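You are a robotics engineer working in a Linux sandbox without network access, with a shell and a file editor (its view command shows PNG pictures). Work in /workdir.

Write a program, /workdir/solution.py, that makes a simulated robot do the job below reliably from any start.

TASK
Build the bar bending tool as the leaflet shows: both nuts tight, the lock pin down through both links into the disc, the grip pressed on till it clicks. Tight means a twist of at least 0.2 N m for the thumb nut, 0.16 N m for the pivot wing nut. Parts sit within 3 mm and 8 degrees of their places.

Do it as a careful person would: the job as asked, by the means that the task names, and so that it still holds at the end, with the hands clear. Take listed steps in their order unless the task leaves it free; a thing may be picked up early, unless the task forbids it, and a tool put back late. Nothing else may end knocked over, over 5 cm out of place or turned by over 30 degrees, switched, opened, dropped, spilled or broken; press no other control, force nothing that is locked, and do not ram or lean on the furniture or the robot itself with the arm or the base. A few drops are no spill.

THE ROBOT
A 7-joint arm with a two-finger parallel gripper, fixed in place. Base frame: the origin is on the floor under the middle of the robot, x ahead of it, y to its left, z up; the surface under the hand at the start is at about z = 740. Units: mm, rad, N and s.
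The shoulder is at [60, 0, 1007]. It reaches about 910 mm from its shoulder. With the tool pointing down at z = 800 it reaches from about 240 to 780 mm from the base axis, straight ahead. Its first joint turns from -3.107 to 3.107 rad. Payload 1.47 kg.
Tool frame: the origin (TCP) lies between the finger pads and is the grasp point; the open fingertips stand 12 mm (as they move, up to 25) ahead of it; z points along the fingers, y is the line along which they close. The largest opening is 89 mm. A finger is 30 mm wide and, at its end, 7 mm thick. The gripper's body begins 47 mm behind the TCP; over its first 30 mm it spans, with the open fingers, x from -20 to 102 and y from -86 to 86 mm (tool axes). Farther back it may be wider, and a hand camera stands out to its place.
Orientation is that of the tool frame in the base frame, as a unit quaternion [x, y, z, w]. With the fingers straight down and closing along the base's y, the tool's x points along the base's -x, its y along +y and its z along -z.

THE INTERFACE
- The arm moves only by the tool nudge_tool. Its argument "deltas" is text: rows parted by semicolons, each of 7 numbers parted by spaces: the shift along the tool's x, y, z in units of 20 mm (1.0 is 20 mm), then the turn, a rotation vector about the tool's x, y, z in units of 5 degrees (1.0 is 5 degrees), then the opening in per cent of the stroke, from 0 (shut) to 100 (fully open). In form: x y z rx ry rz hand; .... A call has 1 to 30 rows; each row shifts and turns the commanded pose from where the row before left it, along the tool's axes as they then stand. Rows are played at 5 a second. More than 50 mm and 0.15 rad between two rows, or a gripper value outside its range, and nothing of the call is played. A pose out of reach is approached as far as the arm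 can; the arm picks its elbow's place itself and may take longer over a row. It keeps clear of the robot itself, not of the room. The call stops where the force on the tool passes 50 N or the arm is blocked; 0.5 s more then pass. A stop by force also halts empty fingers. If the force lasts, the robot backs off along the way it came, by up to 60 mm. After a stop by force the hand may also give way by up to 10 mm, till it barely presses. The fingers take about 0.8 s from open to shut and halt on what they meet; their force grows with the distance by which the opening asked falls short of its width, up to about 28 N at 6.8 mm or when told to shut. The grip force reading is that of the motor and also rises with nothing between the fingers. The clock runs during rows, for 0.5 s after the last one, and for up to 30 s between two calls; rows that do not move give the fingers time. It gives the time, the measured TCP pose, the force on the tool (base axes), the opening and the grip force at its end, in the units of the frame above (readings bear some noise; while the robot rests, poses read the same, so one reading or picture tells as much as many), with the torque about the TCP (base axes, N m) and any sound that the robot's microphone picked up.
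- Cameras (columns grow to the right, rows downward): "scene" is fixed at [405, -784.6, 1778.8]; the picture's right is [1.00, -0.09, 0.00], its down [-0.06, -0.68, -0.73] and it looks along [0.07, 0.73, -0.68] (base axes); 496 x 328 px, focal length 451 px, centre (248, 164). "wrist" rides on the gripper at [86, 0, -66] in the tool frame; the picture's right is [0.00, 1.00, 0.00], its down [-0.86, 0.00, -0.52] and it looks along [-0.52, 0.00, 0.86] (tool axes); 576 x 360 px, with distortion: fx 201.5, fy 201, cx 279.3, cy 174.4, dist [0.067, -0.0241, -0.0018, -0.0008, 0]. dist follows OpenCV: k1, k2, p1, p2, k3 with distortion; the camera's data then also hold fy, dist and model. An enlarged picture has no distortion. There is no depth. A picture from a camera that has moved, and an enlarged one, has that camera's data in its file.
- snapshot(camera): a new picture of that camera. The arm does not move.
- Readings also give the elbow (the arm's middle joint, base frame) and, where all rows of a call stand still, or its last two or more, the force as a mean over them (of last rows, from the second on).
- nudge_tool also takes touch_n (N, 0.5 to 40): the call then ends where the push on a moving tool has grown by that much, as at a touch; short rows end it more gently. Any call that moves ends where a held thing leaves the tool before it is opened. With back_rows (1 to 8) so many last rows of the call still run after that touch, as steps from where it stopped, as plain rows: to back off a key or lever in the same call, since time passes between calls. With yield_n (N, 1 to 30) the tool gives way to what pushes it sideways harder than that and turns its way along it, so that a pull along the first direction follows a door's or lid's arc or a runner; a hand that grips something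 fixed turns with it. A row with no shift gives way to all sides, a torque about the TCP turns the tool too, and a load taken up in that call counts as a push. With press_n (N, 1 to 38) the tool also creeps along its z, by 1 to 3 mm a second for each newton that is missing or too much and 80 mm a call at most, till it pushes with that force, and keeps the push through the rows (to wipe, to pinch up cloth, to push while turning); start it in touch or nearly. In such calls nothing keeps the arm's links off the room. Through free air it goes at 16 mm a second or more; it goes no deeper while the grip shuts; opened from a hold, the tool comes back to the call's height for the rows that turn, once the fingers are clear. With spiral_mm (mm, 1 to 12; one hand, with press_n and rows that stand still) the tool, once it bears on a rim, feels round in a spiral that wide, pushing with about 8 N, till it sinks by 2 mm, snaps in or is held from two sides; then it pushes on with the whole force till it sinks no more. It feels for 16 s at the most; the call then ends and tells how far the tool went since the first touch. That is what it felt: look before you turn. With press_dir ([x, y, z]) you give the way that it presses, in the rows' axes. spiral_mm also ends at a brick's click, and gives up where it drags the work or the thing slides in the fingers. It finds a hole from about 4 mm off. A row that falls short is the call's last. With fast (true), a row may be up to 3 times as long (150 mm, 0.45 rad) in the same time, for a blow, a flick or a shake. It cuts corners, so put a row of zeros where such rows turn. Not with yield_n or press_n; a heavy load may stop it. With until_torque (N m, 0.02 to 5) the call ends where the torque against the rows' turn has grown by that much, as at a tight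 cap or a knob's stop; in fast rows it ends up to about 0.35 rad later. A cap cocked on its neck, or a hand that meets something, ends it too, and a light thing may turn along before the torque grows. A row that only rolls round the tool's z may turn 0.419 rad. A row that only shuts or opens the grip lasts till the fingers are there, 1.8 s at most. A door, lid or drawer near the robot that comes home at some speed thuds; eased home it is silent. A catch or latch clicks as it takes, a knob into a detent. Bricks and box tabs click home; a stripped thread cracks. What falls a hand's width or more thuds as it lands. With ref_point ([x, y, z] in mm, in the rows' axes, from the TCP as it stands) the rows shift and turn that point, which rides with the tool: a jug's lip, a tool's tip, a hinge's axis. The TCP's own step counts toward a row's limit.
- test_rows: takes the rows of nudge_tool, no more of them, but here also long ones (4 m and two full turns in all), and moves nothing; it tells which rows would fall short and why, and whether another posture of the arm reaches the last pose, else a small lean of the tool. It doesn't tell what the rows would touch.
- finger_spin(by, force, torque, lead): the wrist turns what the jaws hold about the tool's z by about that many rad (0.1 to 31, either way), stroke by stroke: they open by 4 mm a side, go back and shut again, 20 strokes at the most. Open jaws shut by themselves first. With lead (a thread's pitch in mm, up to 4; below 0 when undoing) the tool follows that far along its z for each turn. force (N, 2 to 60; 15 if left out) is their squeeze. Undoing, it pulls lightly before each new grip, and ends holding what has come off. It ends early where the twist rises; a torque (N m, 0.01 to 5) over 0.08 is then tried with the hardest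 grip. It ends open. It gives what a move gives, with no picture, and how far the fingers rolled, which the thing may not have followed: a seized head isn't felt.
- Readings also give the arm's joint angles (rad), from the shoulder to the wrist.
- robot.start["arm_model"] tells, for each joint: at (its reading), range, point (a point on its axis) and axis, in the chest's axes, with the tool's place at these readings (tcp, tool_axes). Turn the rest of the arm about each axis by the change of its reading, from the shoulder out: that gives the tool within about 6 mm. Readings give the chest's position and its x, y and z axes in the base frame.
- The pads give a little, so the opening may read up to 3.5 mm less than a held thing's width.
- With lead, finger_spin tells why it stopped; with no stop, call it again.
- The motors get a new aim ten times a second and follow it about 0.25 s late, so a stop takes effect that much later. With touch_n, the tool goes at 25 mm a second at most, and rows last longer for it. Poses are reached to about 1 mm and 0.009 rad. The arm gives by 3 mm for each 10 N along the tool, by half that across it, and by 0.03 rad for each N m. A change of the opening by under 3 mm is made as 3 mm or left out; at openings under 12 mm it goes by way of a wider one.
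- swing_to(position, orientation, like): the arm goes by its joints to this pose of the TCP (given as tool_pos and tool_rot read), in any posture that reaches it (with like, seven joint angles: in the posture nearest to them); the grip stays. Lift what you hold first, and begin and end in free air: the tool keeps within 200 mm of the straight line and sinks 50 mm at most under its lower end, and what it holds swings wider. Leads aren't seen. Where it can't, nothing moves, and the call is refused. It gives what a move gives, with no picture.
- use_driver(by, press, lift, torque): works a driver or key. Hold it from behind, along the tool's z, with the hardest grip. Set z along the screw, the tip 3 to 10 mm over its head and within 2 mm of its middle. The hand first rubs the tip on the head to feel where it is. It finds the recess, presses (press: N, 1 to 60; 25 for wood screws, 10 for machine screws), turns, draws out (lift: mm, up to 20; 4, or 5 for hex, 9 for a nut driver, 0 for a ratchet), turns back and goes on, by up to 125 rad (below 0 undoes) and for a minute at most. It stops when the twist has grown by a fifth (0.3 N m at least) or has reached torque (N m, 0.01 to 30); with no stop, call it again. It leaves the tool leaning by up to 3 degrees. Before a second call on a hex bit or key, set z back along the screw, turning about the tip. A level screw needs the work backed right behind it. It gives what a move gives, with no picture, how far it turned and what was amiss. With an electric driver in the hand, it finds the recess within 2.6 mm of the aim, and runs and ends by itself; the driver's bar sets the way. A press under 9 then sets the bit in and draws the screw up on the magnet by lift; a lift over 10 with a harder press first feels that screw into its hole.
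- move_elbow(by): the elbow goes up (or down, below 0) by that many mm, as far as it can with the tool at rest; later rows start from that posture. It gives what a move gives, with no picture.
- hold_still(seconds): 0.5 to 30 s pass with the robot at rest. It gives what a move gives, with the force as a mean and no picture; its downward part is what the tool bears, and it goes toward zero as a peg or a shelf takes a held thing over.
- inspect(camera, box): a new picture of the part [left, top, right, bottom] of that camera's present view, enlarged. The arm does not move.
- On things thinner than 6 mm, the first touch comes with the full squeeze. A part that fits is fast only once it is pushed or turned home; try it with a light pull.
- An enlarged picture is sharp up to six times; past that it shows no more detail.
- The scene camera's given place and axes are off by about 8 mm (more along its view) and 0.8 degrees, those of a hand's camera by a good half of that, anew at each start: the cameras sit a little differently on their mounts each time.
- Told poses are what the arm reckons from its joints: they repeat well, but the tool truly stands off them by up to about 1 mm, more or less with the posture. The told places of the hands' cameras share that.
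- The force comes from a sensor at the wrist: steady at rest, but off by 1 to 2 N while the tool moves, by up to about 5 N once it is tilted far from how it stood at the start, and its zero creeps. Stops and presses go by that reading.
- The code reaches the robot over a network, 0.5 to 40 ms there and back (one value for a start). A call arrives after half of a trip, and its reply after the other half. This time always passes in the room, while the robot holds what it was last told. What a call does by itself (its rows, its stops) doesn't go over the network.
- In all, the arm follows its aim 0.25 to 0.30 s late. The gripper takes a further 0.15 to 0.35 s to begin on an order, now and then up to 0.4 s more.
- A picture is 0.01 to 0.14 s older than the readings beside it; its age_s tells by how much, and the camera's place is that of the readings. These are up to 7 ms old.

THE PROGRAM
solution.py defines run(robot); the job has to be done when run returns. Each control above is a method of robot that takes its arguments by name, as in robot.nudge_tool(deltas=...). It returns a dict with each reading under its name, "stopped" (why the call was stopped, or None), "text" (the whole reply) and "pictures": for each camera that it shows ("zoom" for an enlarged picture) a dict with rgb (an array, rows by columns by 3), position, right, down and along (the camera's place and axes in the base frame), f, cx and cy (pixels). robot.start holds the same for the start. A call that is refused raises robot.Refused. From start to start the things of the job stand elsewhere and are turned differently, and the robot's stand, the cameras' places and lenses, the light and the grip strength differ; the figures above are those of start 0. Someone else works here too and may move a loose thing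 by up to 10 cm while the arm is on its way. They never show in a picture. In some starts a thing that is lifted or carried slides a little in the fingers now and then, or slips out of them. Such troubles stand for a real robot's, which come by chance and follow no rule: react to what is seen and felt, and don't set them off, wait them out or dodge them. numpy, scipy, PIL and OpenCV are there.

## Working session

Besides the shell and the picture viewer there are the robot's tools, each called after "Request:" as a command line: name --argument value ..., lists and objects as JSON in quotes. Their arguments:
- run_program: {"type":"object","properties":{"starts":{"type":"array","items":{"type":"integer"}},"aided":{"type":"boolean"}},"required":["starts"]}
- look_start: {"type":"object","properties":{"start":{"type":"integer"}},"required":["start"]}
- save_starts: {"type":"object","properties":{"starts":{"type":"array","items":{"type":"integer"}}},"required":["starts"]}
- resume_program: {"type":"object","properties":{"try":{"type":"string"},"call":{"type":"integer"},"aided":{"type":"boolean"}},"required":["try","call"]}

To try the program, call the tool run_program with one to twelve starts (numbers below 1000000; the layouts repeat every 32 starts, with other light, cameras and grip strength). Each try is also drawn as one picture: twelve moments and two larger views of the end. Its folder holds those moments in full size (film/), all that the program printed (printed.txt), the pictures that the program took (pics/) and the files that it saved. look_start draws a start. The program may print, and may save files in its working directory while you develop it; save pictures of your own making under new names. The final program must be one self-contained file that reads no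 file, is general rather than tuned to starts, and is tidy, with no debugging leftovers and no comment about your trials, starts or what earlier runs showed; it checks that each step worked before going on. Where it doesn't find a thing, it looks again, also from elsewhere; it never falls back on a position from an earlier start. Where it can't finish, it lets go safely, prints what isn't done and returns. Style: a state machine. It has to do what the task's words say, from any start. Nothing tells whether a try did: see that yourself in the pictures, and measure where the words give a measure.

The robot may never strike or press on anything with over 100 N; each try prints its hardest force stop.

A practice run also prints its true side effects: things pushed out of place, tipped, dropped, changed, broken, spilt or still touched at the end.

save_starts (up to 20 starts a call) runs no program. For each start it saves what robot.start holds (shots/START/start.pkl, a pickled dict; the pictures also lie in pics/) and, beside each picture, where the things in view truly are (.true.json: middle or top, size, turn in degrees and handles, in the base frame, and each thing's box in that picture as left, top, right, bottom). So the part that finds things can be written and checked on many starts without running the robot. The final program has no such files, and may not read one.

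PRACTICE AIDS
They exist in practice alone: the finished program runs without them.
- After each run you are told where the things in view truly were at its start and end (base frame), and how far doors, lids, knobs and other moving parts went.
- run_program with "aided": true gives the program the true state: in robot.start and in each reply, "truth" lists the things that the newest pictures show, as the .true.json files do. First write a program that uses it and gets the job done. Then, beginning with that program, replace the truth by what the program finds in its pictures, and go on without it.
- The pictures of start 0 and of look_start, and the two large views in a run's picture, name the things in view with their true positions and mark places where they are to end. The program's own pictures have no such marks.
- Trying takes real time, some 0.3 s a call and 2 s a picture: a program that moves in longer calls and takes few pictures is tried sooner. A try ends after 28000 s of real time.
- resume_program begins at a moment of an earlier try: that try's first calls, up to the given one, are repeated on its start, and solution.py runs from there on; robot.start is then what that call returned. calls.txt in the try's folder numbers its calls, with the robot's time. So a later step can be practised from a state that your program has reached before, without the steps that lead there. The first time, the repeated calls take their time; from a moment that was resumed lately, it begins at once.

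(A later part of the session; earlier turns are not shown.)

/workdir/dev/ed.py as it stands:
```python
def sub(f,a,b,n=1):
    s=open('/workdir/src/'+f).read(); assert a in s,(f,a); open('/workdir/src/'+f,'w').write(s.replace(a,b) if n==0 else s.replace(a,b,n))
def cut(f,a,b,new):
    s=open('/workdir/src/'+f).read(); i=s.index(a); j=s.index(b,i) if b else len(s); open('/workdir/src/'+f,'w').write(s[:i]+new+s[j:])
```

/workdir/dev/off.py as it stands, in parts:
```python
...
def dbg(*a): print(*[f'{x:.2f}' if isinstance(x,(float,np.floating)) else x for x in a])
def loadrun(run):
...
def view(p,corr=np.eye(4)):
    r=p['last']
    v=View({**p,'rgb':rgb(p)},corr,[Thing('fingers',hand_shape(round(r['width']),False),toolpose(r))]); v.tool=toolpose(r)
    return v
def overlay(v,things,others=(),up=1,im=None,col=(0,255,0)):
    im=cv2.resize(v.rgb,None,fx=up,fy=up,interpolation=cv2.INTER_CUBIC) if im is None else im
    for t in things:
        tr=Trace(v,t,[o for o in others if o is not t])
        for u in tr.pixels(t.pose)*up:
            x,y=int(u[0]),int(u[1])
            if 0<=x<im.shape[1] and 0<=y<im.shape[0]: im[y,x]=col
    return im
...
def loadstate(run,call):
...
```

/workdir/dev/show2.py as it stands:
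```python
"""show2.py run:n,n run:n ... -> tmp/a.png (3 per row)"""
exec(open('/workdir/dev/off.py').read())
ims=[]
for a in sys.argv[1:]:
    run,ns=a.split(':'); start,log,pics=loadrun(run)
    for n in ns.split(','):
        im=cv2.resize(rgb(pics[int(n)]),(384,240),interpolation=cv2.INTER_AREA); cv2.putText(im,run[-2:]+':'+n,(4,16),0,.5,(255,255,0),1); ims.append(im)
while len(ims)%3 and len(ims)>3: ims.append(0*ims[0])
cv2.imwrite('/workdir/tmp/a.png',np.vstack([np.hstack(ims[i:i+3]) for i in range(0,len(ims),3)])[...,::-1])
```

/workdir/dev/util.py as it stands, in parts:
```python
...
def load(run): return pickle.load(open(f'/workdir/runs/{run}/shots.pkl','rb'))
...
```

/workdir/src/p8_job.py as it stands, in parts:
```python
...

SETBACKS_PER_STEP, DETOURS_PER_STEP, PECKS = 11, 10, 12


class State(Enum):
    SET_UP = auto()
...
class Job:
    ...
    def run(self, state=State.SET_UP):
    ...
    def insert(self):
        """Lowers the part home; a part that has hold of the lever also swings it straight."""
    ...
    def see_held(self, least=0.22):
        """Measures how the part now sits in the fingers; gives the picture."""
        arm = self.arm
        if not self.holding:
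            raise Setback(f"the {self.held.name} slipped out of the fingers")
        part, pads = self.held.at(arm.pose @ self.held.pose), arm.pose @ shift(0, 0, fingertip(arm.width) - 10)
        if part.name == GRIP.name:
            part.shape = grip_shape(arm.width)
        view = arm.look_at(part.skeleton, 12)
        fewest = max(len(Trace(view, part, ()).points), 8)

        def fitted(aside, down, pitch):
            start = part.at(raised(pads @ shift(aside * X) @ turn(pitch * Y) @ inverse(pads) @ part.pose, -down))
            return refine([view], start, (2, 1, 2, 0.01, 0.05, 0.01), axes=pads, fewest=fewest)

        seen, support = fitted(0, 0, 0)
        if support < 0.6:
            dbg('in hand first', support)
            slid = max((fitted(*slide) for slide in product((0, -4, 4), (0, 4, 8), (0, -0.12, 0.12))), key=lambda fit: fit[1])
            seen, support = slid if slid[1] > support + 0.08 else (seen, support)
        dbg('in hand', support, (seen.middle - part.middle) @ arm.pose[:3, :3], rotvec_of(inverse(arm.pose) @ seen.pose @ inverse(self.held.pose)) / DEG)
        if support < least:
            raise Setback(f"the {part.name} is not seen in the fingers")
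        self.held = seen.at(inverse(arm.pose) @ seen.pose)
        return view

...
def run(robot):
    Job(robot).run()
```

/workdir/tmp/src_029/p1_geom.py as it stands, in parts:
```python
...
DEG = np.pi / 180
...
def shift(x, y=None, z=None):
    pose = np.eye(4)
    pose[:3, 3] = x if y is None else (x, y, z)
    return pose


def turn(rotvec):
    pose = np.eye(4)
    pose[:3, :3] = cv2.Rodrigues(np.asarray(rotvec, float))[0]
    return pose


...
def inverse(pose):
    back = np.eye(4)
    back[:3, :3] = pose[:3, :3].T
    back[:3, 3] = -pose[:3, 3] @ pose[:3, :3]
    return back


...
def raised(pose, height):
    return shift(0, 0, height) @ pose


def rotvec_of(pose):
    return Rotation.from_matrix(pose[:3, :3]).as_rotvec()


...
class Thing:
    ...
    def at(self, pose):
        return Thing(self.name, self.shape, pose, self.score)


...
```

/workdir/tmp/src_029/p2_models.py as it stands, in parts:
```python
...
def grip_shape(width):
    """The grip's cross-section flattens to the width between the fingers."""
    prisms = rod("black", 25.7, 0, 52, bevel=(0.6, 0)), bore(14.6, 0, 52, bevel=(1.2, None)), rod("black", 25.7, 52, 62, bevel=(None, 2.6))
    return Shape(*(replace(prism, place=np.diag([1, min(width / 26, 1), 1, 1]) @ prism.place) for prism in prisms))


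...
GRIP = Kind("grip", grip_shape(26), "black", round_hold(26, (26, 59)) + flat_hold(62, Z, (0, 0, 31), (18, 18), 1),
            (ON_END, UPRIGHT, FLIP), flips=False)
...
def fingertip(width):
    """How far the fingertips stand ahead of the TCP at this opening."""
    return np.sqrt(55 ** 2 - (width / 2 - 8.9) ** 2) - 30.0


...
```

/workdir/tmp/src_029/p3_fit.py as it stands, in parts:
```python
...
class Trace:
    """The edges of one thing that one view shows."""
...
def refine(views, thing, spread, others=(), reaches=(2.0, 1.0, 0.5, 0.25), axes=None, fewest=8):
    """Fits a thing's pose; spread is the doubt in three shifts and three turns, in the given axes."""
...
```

```bash
cd /workdir && cat > tmp/j1.py <<'E'
import pickle,glob,sys,numpy as np
np.set_printoptions(precision=2,suppress=True,linewidth=200)
for d in sorted(glob.glob('/workdir/runs/03[013]_*')):
    start,log=pickle.load(open(d+'/log.pkl','rb'))
    J=np.array([r['joint angles'] for n,k,r in log if not isinstance(r,str) and 'joint angles' in r])
    idx=[i+1 for i,(n,k,r) in enumerate(log) if not isinstance(r,str) and 'joint angles' in r]
    oor=[i+1 for i,(n,k,r) in enumerate(log) if not isinstance(r,str) and 'out of reach' in r.get('text','')]
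    print(d.split('/')[-1],'start',np.array(start['joint angles'])[:5],'max|j|',abs(J).max(0),'n(|j1|>2.6)',(abs(J[:,0])>2.6).sum(),'n(|j3|>2.6)',(abs(J[:,2])>2.6).sum(),'elbow',sum(n=='move_elbow' for n,k,r in log),oor)
E
python3 tmp/j1.py
```

```text
030_start33 start [ 0.63  0.02  0.04  1.78 -0.  ] max|j| [1.24 1.23 0.78 3.   1.85 1.34 2.58] n(|j1|>2.6) 0 n(|j3|>2.6) 0 elbow 4 [88, 381, 387, 403]
030_start34 start [ 0.65 -0.01  0.    1.87  0.  ] max|j| [2.25 1.26 1.94 3.07 1.87 1.33 2.75] n(|j1|>2.6) 0 n(|j3|>2.6) 0 elbow 3 [191, 385, 407]
030_start39 start [1.65 0.09 0.01 1.7  0.  ] max|j| [2.47 1.27 2.35 3.13 1.7  1.44 2.72] n(|j1|>2.6) 0 n(|j3|>2.6) 0 elbow 11 [51, 68, 276, 393, 432, 437, 443, 571, 584, 587, 595]
030_start40 start [ 1.21 -0.55 -0.74  2.21 -0.37] max|j| [1.61 1.21 1.16 3.05 1.8  1.42 2.74] n(|j1|>2.6) 0 n(|j3|>2.6) 0 elbow 4 [55, 373, 376, 382]
030_start43 start [ 0.66 -0.06  0.01  1.89  0.  ] max|j| [0.94 1.17 0.82 3.12 1.79 1.33 2.53] n(|j1|>2.6) 0 n(|j3|>2.6) 0 elbow 7 [61, 269, 308, 328, 560, 564, 582]
030_start45 start [-1.71 -0.88  1.13  2.14  0.77] max|j| [1.72 1.16 2.44 3.1  1.83 1.61 2.76] n(|j1|>2.6) 0 n(|j3|>2.6) 0 elbow 7 [2, 121, 123, 125, 257, 320, 566]
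030_start46 start [ 1.43 -0.46  0.01  2.29  0.  ] max|j| [1.43 1.28 0.66 3.09 1.75 2.1  2.65] n(|j1|>2.6) 0 n(|j3|>2.6) 0 elbow 2 [352, 385]
030_start48 start [-0.81 -0.21  0.33  2.16  0.07] max|j| [0.81 0.25 0.45 2.1  0.19 1.33 2.62] n(|j1|>2.6) 0 n(|j3|>2.6) 0 elbow 0 []
031_start32 start [ 1.32 -0.8  -0.9   2.01 -0.59] max|j| [2.77 1.85 0.9  2.05 1.55 2.72 3.06] n(|j1|>2.6) 35 n(|j3|>2.6) 0 elbow 1 [2, 3, 6, 9, 12, 15, 18, 21, 24, 27, 30, 33, 36]
031_start35 start [-1.6  -0.83  0.77  2.11  0.54] max|j| [2.89 1.2  2.67 3.14 1.71 1.68 2.68] n(|j1|>2.6) 3 n(|j3|>2.6) 1 elbow 13 [2, 56, 86, 196, 253, 404, 420, 423, 426, 442, 444, 446, 544]
031_start36 start [ 1.29 -0.85 -0.78  2.17 -0.56] max|j| [1.65 1.14 1.67 3.02 1.86 1.65 2.88] n(|j1|>2.6) 0 n(|j3|>2.6) 0 elbow 10 [2, 71, 73, 219, 225, 270, 327, 550, 552, 608]
031_start37 start [ 1.42 -0.83 -1.05  2.25 -0.71] max|j| [1.42 1.19 0.97 3.07 1.72 1.57 2.97] n(|j1|>2.6) 0 n(|j3|>2.6) 0 elbow 3 [2, 311, 545]
031_start38 start [ 1.13 -0.11  0.04  2.    0.  ] max|j| [3.06 1.38 2.88 3.15 1.96 1.52 2.55] n(|j1|>2.6) 14 n(|j3|>2.6) 3 elbow 13 [72, 131, 140, 266, 353, 365, 421, 423, 643, 664, 669, 671, 693]
031_start41 start [-0.86 -0.36  0.    2.13 -0.  ] max|j| [1.59 1.29 2.26 3.   1.89 1.48 2.64] n(|j1|>2.6) 0 n(|j3|>2.6) 0 elbow 13 [67, 105, 201, 275, 297, 313, 380, 383, 442, 448, 587, 600, 649]
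031_start42 start [ 1.54 -0.76 -1.05  2.04 -0.64] max|j| [1.54 1.15 1.04 2.87 1.87 1.56 3.05] n(|j1|>2.6) 0 n(|j3|>2.6) 0 elbow 7 [2, 4, 90, 96, 204, 278, 337]
031_start44 start [ 1.53  1.1  -2.04  2.12  0.93] max|j| [2.34 1.74 2.52 2.07 1.54 2.44 3.06] n(|j1|>2.6) 0 n(|j3|>2.6) 0 elbow 24 [2, 3, 4, 7, 8, 9, 12, 13, 14, 17, 18, 19, 22, 23, 24, 27, 28, 29, 32, 33, 34, 37, 38, 39, 42, 43, 44, 47, 48, 49, 52, 53, 54, 57, 58, 59]
031_start47 start [-0.65  0.02 -0.05  1.76  0.  ] max|j| [2.07 1.38 1.36 3.01 1.62 2.2  2.67] n(|j1|>2.6) 0 n(|j3|>2.6) 0 elbow 11 [69, 71, 76, 296, 299, 336, 376, 416, 418, 469]
031_start48 start [-0.81 -0.21  0.33  2.16  0.07] max|j| [0.98 1.23 1.15 2.68 1.87 1.34 2.62] n(|j1|>2.6) 0 n(|j3|>2.6) 0 elbow 5 [15, 105, 315, 333, 610]
031_start49 start [ 1.63 -0.23  0.01  2.2   0.  ] max|j| [2.23 1.02 1.95 3.08 1.54 1.35 2.55] n(|j1|>2.6) 0 n(|j3|>2.6) 0 elbow 4 [91, 246, 341, 528]
031_start50 start [ 1.57 -0.62 -1.18  2.07 -0.58] max|j| [1.56 1.16 1.12 3.12 1.81 1.48 2.82] n(|j1|>2.6) 0 n(|j3|>2.6) 0 elbow 6 [2, 56, 76, 253, 273, 308]
033_start32 start [ 1.32 -0.8  -0.9   2.01 -0.59] max|j| [1.75 1.2  1.21 2.95 1.95 1.88 2.62] n(|j1|>2.6) 0 n(|j3|>2.6) 0 elbow 6 [58, 346, 379, 569, 580, 588]
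033_start44 start [ 1.53  1.1  -2.04  2.12  0.93] max|j| [3.06 1.25 2.54 3.14 1.89 1.77 2.43] n(|j1|>2.6) 3 n(|j3|>2.6) 0 elbow 13 [3, 16, 25, 31, 40, 47, 63, 72, 385, 405, 444, 618, 623]
033_start51 start [ 1.73 -0.51 -1.11  2.11 -0.47] max|j| [3.05 1.28 3.   3.04 1.72 1.56 2.52] n(|j1|>2.6) 28 n(|j3|>2.6) 63 elbow 24 [20, 51, 71, 116, 298, 316, 355, 386, 389, 395, 408, 411, 417, 419, 439, 449, 531, 534, 545, 551, 565, 568, 574, 591]
033_start52 start [ 0.81 -0.48  0.02  2.34  0.01] max|j| [0.86 1.17 0.83 3.   0.52 1.48 2.51] n(|j1|>2.6) 0 n(|j3|>2.6) 0 elbow 1 [307]
033_start64 start [ 1.06 -0.24  0.02  1.99  0.  ] max|j| [1.29 1.21 0.64 3.09 1.82 1.75 2.62] n(|j1|>2.6) 0 n(|j3|>2.6) 0 elbow 0 []
033_start66 start [ 1.8  -0.31  0.01  2.29  0.  ] max|j| [1.78 1.27 0.87 3.13 1.8  1.39 2.63] n(|j1|>2.6) 0 n(|j3|>2.6) 0 elbow 7 [60, 184, 347, 353, 387, 393, 500]
033_start68 start [ 1.55 -0.73 -1.03  2.21 -0.62] max|j| [1.54 1.13 1.05 3.02 1.52 1.76 2.61] n(|j1|>2.6) 0 n(|j3|>2.6) 0 elbow 7 [20, 55, 103, 213, 254, 264, 434]
033_start71 start [ 1.22 -0.36  0.02  2.1   0.01] max|j| [2.48 1.25 1.96 3.13 1.82 1.78 2.68] n(|j1|>2.6) 0 n(|j3|>2.6) 0 elbow 6 [194, 196, 276, 435, 560, 563]
033_start74 start [ 1.11  0.07  0.02  1.81 -0.  ] max|j| [1.46 1.12 0.98 2.87 1.84 1.89 2.6 ] n(|j1|>2.6) 0 n(|j3|>2.6) 0 elbow 7 [59, 89, 92, 186, 204, 309, 521]
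033_start77 start [ 1.47 -0.79 -0.82  2.08 -0.55] max|j| [3.06 1.18 2.63 3.1  1.82 1.65 2.64] n(|j1|>2.6) 4 n(|j3|>2.6) 1 elbow 15 [20, 107, 109, 111, 324, 346, 405, 421, 423, 425, 433, 443, 444, 446, 448, 453]
033_start79 start [-1.5   0.12 -0.    1.75  0.  ] max|j| [3.06 1.16 2.76 3.03 1.87 1.6  2.63] n(|j1|>2.6) 16 n(|j3|>2.6) 1 elbow 12 [265, 285, 361, 364, 454, 558, 564, 565, 566, 568, 569, 570, 572, 581]
033_start80 start [-0.54  0.02 -0.02  1.91  0.  ] max|j| [0.99 1.22 0.87 2.67 1.77 1.65 2.59] n(|j1|>2.6) 0 n(|j3|>2.6) 0 elbow 3 [340, 428, 508]
```

```bash
cd /workdir && cat > tmp/j2.py <<'E'
import pickle,glob,sys,numpy as np
np.set_printoptions(precision=2,suppress=True,linewidth=200)
for d in ['030_start33','030_start34','031_start47','033_start80','030_start43']:
    start,log=pickle.load(open('/workdir/runs/'+d+'/log.pkl','rb'))
    p=np.array(start['tool_pos'])-(60,0,1007)
    print(d,np.array(start['joint angles']),np.hypot(*p[:2]),p[2],np.arctan2(p[1],p[0]),start['chest position'])
start,log=pickle.load(open('/workdir/runs/033_start79/log.pkl','rb'))
for i in range(440,585,1):
    n,k,r=log[i]
    if not isinstance(r,str) and 'joint angles' in r and (i%6==0 or i>555):
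        p=np.array(r['tool_pos'])-(60,0,1007)
        print(i+1,n[:5],np.array(r['joint angles']),round(np.hypot(*p[:2])),round(p[2]),round(np.arctan2(p[1],p[0]),2))
E
python3 tmp/j2.py
```

```text
030_start33 [ 0.63  0.02  0.04  1.78 -0.    1.34 -2.47] 485.8145016361698 41.09999999999991 0.6703046708153286 [0.1, 0.0, 1007.0]
030_start34 [ 0.65 -0.01  0.    1.87  0.    1.28 -2.48] 476.2529265001948 23.700000000000045 0.6584097059416159 [-0.1, -0.0, 1007.0]
031_start47 [-0.65  0.02 -0.05  1.76  0.    1.36  2.45] 486.46341075151787 48.5 -0.6941329175297958 [0.2, 0.0, 1007.1]
033_start80 [-0.54  0.02 -0.02  1.91  0.    1.21  2.59] 482.2299244136556 -3.7999999999999545 -0.5540052342840044 [0.1, 0.1, 1007.0]
030_start43 [ 0.66 -0.06  0.01  1.89  0.    1.31 -2.48] 463.22073571894424 34.299999999999955 0.6643566093422973 [-0.1, -0.2, 1007.1]
445 nudge [-2.33  0.47  0.85  2.07 -0.49  0.81  2.18] 505 -186 -1.53
451 nudge [-1.23  0.42  0.96  2.36 -0.61  0.6   0.21] 437 -231 -0.23
457 nudge [-2.38 -0.07  2.14  2.17  0.07  0.93 -0.05] 461 -97 -0.23
463 nudge [-2.36 -0.29  2.14  2.35  0.39  0.67  1.05] 437 -195 -0.23
469 nudge [-2.4   0.23  1.39  2.33 -0.32  0.79  1.53] 432 -152 -1.02
475 nudge [-2.33  0.22  1.32  2.33 -0.32  0.78  1.54] 433 -158 -1.02
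481 nudge [-2.22  0.16  1.2   2.34 -0.22  0.75  2.04] 433 -159 -1.02
487 nudge [-2.46  0.79  1.55  2.28 -0.94  1.09 -0.64] 433 -160 -1.03
493 nudge [-2.21  0.17  1.2   2.34 -0.24  0.75  2.01] 433 -161 -1.02
499 nudge [-2.45  0.79  1.54  2.28 -0.94  1.08 -0.64] 433 -163 -1.03
505 nudge [-2.2   0.17  1.18  2.35 -0.24  0.74  2.01] 433 -164 -1.03
511 nudge [-2.44  0.78  1.53  2.28 -0.94  1.07 -0.64] 434 -165 -1.03
517 nudge [-2.18  0.19  1.16  2.35 -0.26  0.74  2.02] 433 -166 -1.02
523 nudge [-2.45  0.79  1.53  2.28 -0.94  1.07 -0.64] 433 -166 -1.03
529 nudge [-2.31  0.28  1.3   2.34 -0.39  0.77  1.36] 433 -166 -1.02
535 nudge [-2.28  0.26  1.26  2.34 -0.36  0.76  1.45] 433 -166 -1.03
541 nudge [-2.26  0.24  1.24  2.34 -0.33  0.75  1.55] 433 -166 -1.03
547 nudge [-2.25  0.23  1.23  2.34 -0.31  0.75  1.66] 433 -167 -1.03
553 nudge [-2.35 -0.13  1.3   2.28  0.17  0.91  1.38] 433 -106 -1.03
557 nudge [-2.76 -0.5   1.67  2.5   0.18  0.79  1.89] 359 -192 -1.3
558 move_ [-2.84 -0.26  1.74  2.5  -0.17  0.79  2.16] 359 -192 -1.3
560 nudge [-3.   -0.52  1.94  2.5   0.18  0.67  1.92] 360 -237 -1.3
561 nudge [-3.   -0.52  1.94  2.5   0.18  0.67  1.92] 360 -237 -1.3
562 nudge [-2.77 -0.46  1.69  2.49  0.11  0.79  1.93] 359 -193 -1.3
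564 move_ [-2.94 -0.19  1.83  2.49 -0.28  0.81  2.23] 360 -192 -1.3
565 nudge [-3.06 -1.    1.58  2.1   0.83  1.51  0.58] 394 -152 -1.24
566 move_ [-3.06 -0.92  1.61  2.11  0.76  1.46  0.63] 393 -152 -1.24
567 nudge [-3.   -0.84  1.46  2.01  0.64  1.6   0.66] 393 -77 -1.24
568 move_ [-3.05 -0.2   1.77  2.06  0.13  1.36  1.13] 393 -77 -1.24
569 nudge [-3.06 -0.6   1.61  1.99  0.48  1.52  0.76] 399 -78 -1.23
570 move_ [-3.06 -0.6   1.61  1.99  0.48  1.52  0.77] 399 -79 -1.23
571 nudge [-3.06 -0.6   1.61  1.98  0.48  1.52  0.77] 399 -77 -1.23
572 move_ [-3.06 -0.56  1.62  1.99  0.45  1.51  0.79] 399 -77 -1.23
573 nudge [-1.62  0.03  1.32  2.61  0.95  0.37 -1.71] 415 -192 -0.25
575 nudge [-1.39  0.33  1.07  2.63  0.71  0.1  -1.62] 416 -238 -0.26
576 nudge [-1.39  0.33  1.07  2.63  0.71  0.1  -1.62] 416 -238 -0.26
577 nudge [-1.63 -0.1   1.31  2.58  1.03  0.5  -1.75] 417 -177 -0.25
578 nudge [-2.38 -0.32  1.12  2.17  0.32  1.13 -0.81] 432 -39 -1.16
580 nudge [-1.76 -0.89  1.06  2.15  0.92  1.36 -0.25] 447 24 -0.27
581 move_ [-0.89 -0.34  0.53  2.22  0.26  0.99  0.24] 447 24 -0.28
584 nudge [-0.75  0.07  0.59  2.15 -0.05  0.93 -0.46] 468 -100 -0.16
```

```bash
cd /workdir && cat dev/t_sup.py; python3 dev/t_sup.py '03[013]' | cut -c1-170; cat tmp/h.py; cat src/p3_fit.py
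```

```text
import glob,collections,sys,numpy as np
D=collections.defaultdict(list)
for f in sorted(glob.glob('/workdir/runs/*/trace.txt')):
    r=f.split('/')[-2]
    if r<sys.argv[1] or r.startswith('029'): continue
    for l in open(f):
        w=l.split()
        if l.startswith('=='): st,n,c=w[1],int(w[2]),w[-1]; first=1
        elif l.startswith('in hand') and w[2]!='first' and st in('ALIGN','TAKE'): D['hand',n].append((float(w[2]),r[1:3]+'/'+r[9:]+c+st[0]))
        elif l.startswith('check') and st=='CHECK' and first: D['check',n].append((float(w[1]),r[1:3]+'/'+r[9:]+c)); first=0
        elif l.startswith('  audit') and float(w[3])>0.4: D['audit',int(w[1])].append((float(w[2]),r[1:3]+'/'+r[9:]+c))
for k in sorted(D):
    v=sorted(D[k]); a=[x[0] for x in v]
    print(k[0],k[1],'med %.2f p5 %.2f'%(np.median(a),np.percentile(a,5)),' '.join('%.2f'%x+(':'+s if x<0.5 else '') for x,s in v[:3]))
exec(open('/workdir/dev/off.py').read())
j=loadstate('033_start52',267); start,log,pics=loadrun('033_start52'); v=view(pics[102],j.arm.correction)
part,pads=j.held.at(v.tool@j.held.pose), v.tool@shift(0,0,fingertip(28)-10)
fewest = max(len(Trace(v, part, ()).points), 8)
def fitted(aside, down, pitch):
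    start = part.at(raised(pads @ shift(aside * X) @ turn(pitch * Y) @ inverse(pads) @ part.pose, -down))
    return refine([v], start, (2, 1, 2, 0.01, 0.05, 0.01), axes=pads, fewest=fewest)
for p in np.arange(-1.0,0.1,0.1):
    print('%.1f'%p,' '.join('%.2f/%.0f'%(f[1],rotvec_of(inverse(v.tool)@f[0].pose@inverse(j.held.pose))[1]/DEG) for f in (fitted(a,d,p) for a in (0,-4,4) for d in (0,4))))
# ---------------------------------------------------------------- pictures and edge fitting

def sample(image, pixels):
    """Values of the image at pixel places; zero outside it."""
    flat = (pixels - 0.5).astype(np.float32).reshape(len(pixels), -1, 2)
    return cv2.remap(image, flat, None, cv2.INTER_LINEAR).reshape(pixels.shape[:-1] + image.shape[2:])


def camera_pose(picture):
    along = unit(np.asarray(picture["along"], float))
    return frame(picture["position"], unit(np.cross(along, picture["right"])), along)


class View:
    """An undistorted picture with its camera; 'blinds' are things that ride in front of the lens."""

    def __init__(self, picture, correction=np.eye(4), blinds=()):
        self.rgb = np.asarray(picture["rgb"])
        self.pose = camera_pose(picture) @ correction
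        self.eye = self.pose[:3, 3]
        self.focal, self.centre = picture["f"], np.array([picture["cx"], picture["cy"]])
        self.size = np.array(self.rgb.shape[1::-1])
        self.blinds = list(blinds)

    def pixels(self, points):
        local = (points - self.eye) @ self.pose[:3, :3]
        return self.centre + self.focal * local[..., :2] / np.maximum(local[..., 2:], 1.0)

    def rays(self, pixels):
        return (pixels - self.centre) / self.focal @ self.pose[:3, :2].T + self.pose[:3, 2]

    def at_height(self, pixels, z):
        rays = self.rays(pixels)
        return self.eye + rays * (z - self.eye[2]) / np.minimum(rays[..., 2:], -0.02)

    def holds(self, pixels, margin=3):
        return ((pixels > margin) & (pixels < self.size - margin)).all(-1)

    def scale(self, point):
        return self.focal / max((point - self.eye) @ self.pose[:3, 2], 1.0)

    @cached_property
    def slopes(self):
        """Colour gradients along columns and rows, in units of the picture's grain."""
        smooth = cv2.GaussianBlur(self.rgb.astype(np.float32), (0, 0), 1.0)
        across, down = cv2.Sobel(smooth, -1, 1, 0) / 8, cv2.Sobel(smooth, -1, 0, 1) / 8
        grain = 0.5 + 2.0 * np.median(norm(across[::3, ::3]))
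        return across / grain, down / grain

    @cached_property
    def ridges(self):
        """How surely each pixel lies on a sharp edge, not on a soft shadow."""
        strength = np.hypot(*map(norm, self.slopes))
        sharp = cv2.morphologyEx(strength, cv2.MORPH_TOPHAT, np.ones((5, 5)))
        return sharp ** 2 / (sharp ** 2 + 9)

    def edge_strength(self, pixels, normals):
        across, down = (sample(slope, pixels) for slope in self.slopes)
        nx, ny = normals[..., :1], normals[..., 1:]
        return np.maximum(norm(across * nx + down * ny) - norm(across * ny - down * nx), 0)


class Trace:
    """The edges of one thing that one view shows."""

    def __init__(self, view, thing, others):
        points, tangents = contour(thing, view.eye, [*others, *view.blinds])
        seen = view.holds(view.pixels(apply(thing.pose, points)))
        self.view, self.points = view, points[seen]
        self.scale = view.scale(thing.middle)
        way = unit(view.pixels(apply(thing.pose, self.points + 0.01 * tangents[seen])) - self.pixels(thing.pose))
        self.normals = way[:, ::-1] * (1, -1)

    def pixels(self, pose):
        return self.view.pixels(apply(pose, self.points))

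    def match(self, pose, reach):
        """Distance in pixels from each point to the picture's edge beside it, and the trust in that edge."""
        if not len(self.points):
            return np.zeros(0), np.zeros(0)
        reach = max(reach * self.scale, 0.9)
        steps = np.arange(-int(2.5 * reach + 2), int(2.5 * reach + 2) + 1)
        normals = self.normals[:, None]
        strength = self.view.edge_strength(self.pixels(pose)[:, None] + steps[:, None] * normals, normals)
        before, here, after = strength[:, :-2], strength[:, 1:-1], strength[:, 2:]
        offsets = steps[1:-1] + np.clip((after - before) / np.maximum(4 * here - 2 * before - 2 * after, 1e-6), -0.5, 0.5)
        trust = ((here > before) & (here >= after)) * here ** 2 / (here ** 2 + 2) * np.exp(-0.5 * (offsets / reach) ** 2)
        best = np.arange(len(trust)), trust.argmax(1)
        return offsets[best], trust[best]


def adjust(views, thing, poses_for, spread, others=(), reaches=(2.0, 1.0, 0.5, 0.25), fewest=8):
    """Finds the numbers for which poses_for(numbers), one pose a view, lays the thing's edges on the pictures'.

    Returns them with the share of edge points that the pictures bear out, counting at least 'fewest' points."""
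    numbers, spread = np.zeros(len(spread)), np.asarray(spread, float)
    for reach in reaches:
        poses = poses_for(numbers)
        traces = [Trace(view, thing.at(pose), others) for view, pose in zip(views, poses)]
        scales = np.concatenate([np.full(len(trace.points), trace.scale) for trace in traces])
        if len(scales) < max(8, fewest / 2):
            return numbers, 0.0

        def along_normals(poses):
            return np.concatenate([(t.pixels(pose) * t.normals).sum(1) for t, pose in zip(traces, poses)]) / scales

        here = along_normals(poses)
        slope = np.stack([(along_normals(poses_for(numbers + 1e-3 * step)) - here) / 1e-3 for step in np.diag(spread)], 1)
        for _ in range(4):
            offsets, trust = np.concatenate([t.match(pose, reach) for t, pose in zip(traces, poses_for(numbers))], 1)
            weighted = slope.T * trust / (0.6 + reach) ** 2
            numbers = numbers + spread * np.linalg.solve(
                weighted @ slope + np.eye(len(spread)), weighted @ (offsets / scales) - numbers / spread)
    return numbers, float(trust.sum() / max(len(trust), fewest))


def refine(views, thing, spread, others=(), reaches=(2.0, 1.0, 0.5, 0.25), axes=None, fewest=8):
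    """Fits a thing's pose; spread is the doubt in three shifts and three turns, in the given axes."""
    axes = shift(thing.middle) if axes is None else axes
    spread = np.asarray(spread, float)
    basis, rest = np.eye(6)[spread > 0], inverse(axes) @ thing.pose

    def poses_for(numbers):
        change = numbers @ basis
        return [axes @ shift(change[:3]) @ turn(change[3:]) @ rest] * len(views)

    numbers, support = adjust(views, thing, poses_for, spread[spread > 0], others, reaches, fewest)
    return thing.at(poses_for(numbers)[0]), support


def on_the_level(spread, thing):
    return spread, spread, 0, 0, 0, spread / thing.shape.radius
```

```bash
cd /workdir; python3 dev/t_sup.py 030 | cut -c1-150; python3 dev/show2.py 033_start52:101,102
```

```text
audit 0 med 0.86 p5 0.78 0.71 0.74 0.74
audit 1 med 0.62 p5 0.57 0.53 0.55 0.55
audit 2 med 0.70 p5 0.70 0.70
audit 4 med 0.59 p5 0.54 0.53 0.59 0.59
audit 5 med 0.76 p5 0.73 0.73 0.75 0.76
audit 6 med 0.68 p5 0.63 0.56 0.59 0.59
audit 7 med 0.74 p5 0.58 0.44:30/43@609 0.47:30/43@401 0.47:33/80@523
audit 8 med 0.76 p5 0.66 0.44:33/52@300 0.65 0.66
audit 9 med 0.65 p5 0.61 0.55 0.57 0.60
audit 10 med 0.73 p5 0.53 0.46:33/80@482 0.52 0.52
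audit 11 med 0.73 p5 0.54 0.48:33/74@344 0.49:33/80@482 0.50
audit 12 med 0.72 p5 0.52 0.44:33/74@344 0.48:33/80@482 0.50
audit 13 med 0.71 p5 0.65 0.63 0.63 0.65
audit 14 med 0.70 p5 0.58 0.56 0.57 0.59
audit 15 med 0.72 p5 0.60 0.52 0.59 0.61
audit 16 med 0.60 p5 0.47 0.46:31/36@548 0.74
audit 18 med 0.79 p5 0.47 0.40:33/77@609 0.43:30/43@609 0.44:30/40@556
audit 19 med 0.74 p5 0.00 0.00:30/33@642 0.00:30/43@609 0.00:31/35@562
check 0 med 0.88 p5 0.85 0.83 0.85 0.85
check 1 med 0.83 p5 0.79 0.73 0.79 0.79
check 2 med 0.83 p5 0.74 0.68 0.74 0.75
check 3 med 0.74 p5 0.66 0.66 0.66 0.67
check 4 med 0.91 p5 0.84 0.84 0.84 0.84
check 5 med 0.92 p5 0.79 0.64 0.79 0.79
check 6 med 0.77 p5 0.70 0.65 0.70 0.70
check 7 med 0.71 p5 0.64 0.63 0.64 0.65
check 8 med 0.87 p5 0.81 0.47:33/52@300 0.79 0.83
check 9 med 0.76 p5 0.71 0.60 0.71 0.72
check 10 med 0.86 p5 0.80 0.77 0.80 0.80
check 11 med 0.88 p5 0.84 0.79 0.84 0.85
check 12 med 0.82 p5 0.72 0.62 0.71 0.75
check 13 med 0.79 p5 0.73 0.70 0.73 0.74
check 14 med 0.76 p5 0.69 0.68 0.69 0.69
check 15 med 0.83 p5 0.78 0.77 0.78 0.78
check 16 med 0.85 p5 0.79 0.77 0.79 0.79
check 17 med 0.61 p5 0.56 0.52 0.56 0.57
check 18 med 0.73 p5 0.62 0.48:33/80@716 0.62 0.63
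check 19 med 0.64 p5 0.59 0.58 0.59 0.59
hand 0 med 0.88 p5 0.72 0.66 0.71 0.71
hand 1 med 0.80 p5 0.74 0.70 0.72 0.74
hand 2 med 0.80 p5 0.73 0.60 0.67 0.73
hand 3 med 0.78 p5 0.71 0.65 0.69 0.71
hand 4 med 0.68 p5 0.56 0.51 0.53 0.54
hand 5 med 0.66 p5 0.56 0.47:33/80@225A 0.51 0.54
hand 6 med 0.72 p5 0.63 0.57 0.58 0.59
hand 7 med 0.68 p5 0.57 0.53 0.54 0.56
hand 8 med 0.80 p5 0.72 0.31:33/52@267A 0.67 0.67
hand 9 med 0.77 p5 0.70 0.67 0.67 0.69
hand 10 med 0.71 p5 0.64 0.58 0.61 0.61
hand 11 med 0.73 p5 0.65 0.62 0.63 0.63
hand 12 med 0.69 p5 0.60 0.37:31/50@328T 0.60 0.60
hand 13 med 0.77 p5 0.70 0.67 0.69 0.69
hand 14 med 0.76 p5 0.67 0.63 0.67 0.67
hand 15 med 0.80 p5 0.72 0.70 0.71 0.72
hand 16 med 0.88 p5 0.80 0.78 0.79 0.79
hand 17 med 0.71 p5 0.57 0.41:33/80@580A 0.43:33/80@574T 0.45:31/50@474A
hand 18 med 0.78 p5 0.66 0.64 0.64 0.64
hand 19 med 0.55 p5 0.44 0.25:33/80@721T 0.42:33/68@585T 0.43:33/79@657T
```

View /workdir/tmp/a.png

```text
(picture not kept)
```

```bash
cd /workdir && cp -r src tmp/src_033 && cat > tmp/e1.py <<'E'
import sys; sys.path.insert(0,'/workdir/dev')
from ed import *
cut('p8_job.py','''        seen, support = fitted(0, 0, 0)
''','''        dbg('in hand', support''','''        seen, support = fitted(0, 0, 0)
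        for enough, slides in ((0.6, SMALL_SLIDES), (0.5, LARGE_SLIDES)):
            if support < enough:
                dbg('in hand first', support)
                slid = max((fitted(*slide) for slide in slides), key=lambda fit: fit[1])
                seen, support = slid if slid[1] > support + 0.08 else (seen, support)
''')
sub('p8_job.py','''SETBACKS_PER_STEP, DETOURS_PER_STEP, PECKS = 11, 10, 12
''','''SETBACKS_PER_STEP, DETOURS_PER_STEP, PECKS = 11, 10, 12
SMALL_SLIDES = tuple(product((0, -4, 4), (0, 4, 8), (0, -0.12, 0.12)))
LARGE_SLIDES = tuple(product((0, -5, 5, -10, 10), (0, 5, 10), np.r_[-8:-1, 2:9] * 0.12))
''')
E
python3 tmp/e1.py; cat > tmp/h.py <<'E'
exec(open('/workdir/dev/off.py').read())
def test(run,call):
    j=loadstate(run,call); start,log,pics=loadrun(run); p=[p for p in pics[1:] if p['call']>call][0 if run[-1]!='T' else 1]
    v=view(p,j.arm.correction); w=p['last']['width']
    part,pads=j.held.at(v.tool@j.held.pose), v.tool@shift(0,0,fingertip(w)-10)
    if part.name==GRIP.name: part.shape=grip_shape(w)
    fewest = max(len(Trace(v, part, ()).points), 8)
    def fitted(aside, down, pitch):
        start = part.at(raised(pads @ shift(aside * X) @ turn(pitch * Y) @ inverse(pads) @ part.pose, -down))
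        return refine([v], start, (2, 1, 2, 0.01, 0.05, 0.01), axes=pads, fewest=fewest)
    ims=[]
    for S in ([(0,0,0)],SMALL_SLIDES,LARGE_SLIDES):
        t=time.time(); f=max((fitted(*s) for s in S),key=lambda f:f[1])
        print(run,call,part.name,'%.2f'%f[1],(f[0].middle-part.middle)@v.tool[:3,:3],rotvec_of(inverse(v.tool)@f[0].pose@inverse(j.held.pose))/DEG,'%.1fs'%(time.time()-t))
        ims.append(overlay(v,[f[0]]))
    return np.hstack([ims[0],ims[2]])
ims=[test(*a) for a in (('033_start52',267),('033_start80',225),('033_start80',580),('031_start50',474))]
cv2.imwrite('/workdir/tmp/a.png',np.vstack([ims[0],ims[2]])[...,::-1])
E
python3 tmp/h.py
```

```text
033_start52 267 lever link 0.18 [-0.    0.65  0.62] [-0.02 -1.55  0.31] 0.0s
033_start52 267 lever link 0.31 [-0.39  1.56  7.52] [ -0.2  -13.31   1.16] 0.3s
033_start52 267 lever link 0.68 [-8.05  0.65 18.95] [ -0.03 -38.52  -0.15] 2.0s
033_start80 225 plain stop pin 0.47 [-0.67  0.26  0.04] [ 0.06 -0.47  0.02] 0.0s
033_start80 225 plain stop pin 0.55 [-0.76  0.11  3.42] [-0.04  5.25 -0.01] 0.2s
033_start80 225 plain stop pin 0.56 [-22.34  -0.3    3.28] [  0.13 -33.15   0.08] 1.4s
033_start80 580 wing nut 0.41 [ 0.35  0.15 -0.99] [-0.01 -0.85 -0.03] 0.0s
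033_start80 580 wing nut 0.42 [ 0.21  0.13 -0.65] [-0.02 -4.85 -0.05] 0.3s
033_start80 580 wing nut 0.31 [ 0.37  0.09 -0.28] [ -0.01 -12.73  -0.08] 2.5s
031_start50 474 wing nut 0.45 [ 1.14 -0.28 -0.4 ] [ 0.01  0.04 -0.01] 0.0s
031_start50 474 wing nut 0.47 [ 2.54 -0.28 -1.38] [-0.01 -5.99  0.02] 0.3s
031_start50 474 wing nut 0.34 [ 1.31 -0.29  0.1 ] [  0.01 -12.39   0.01] 2.4s
```

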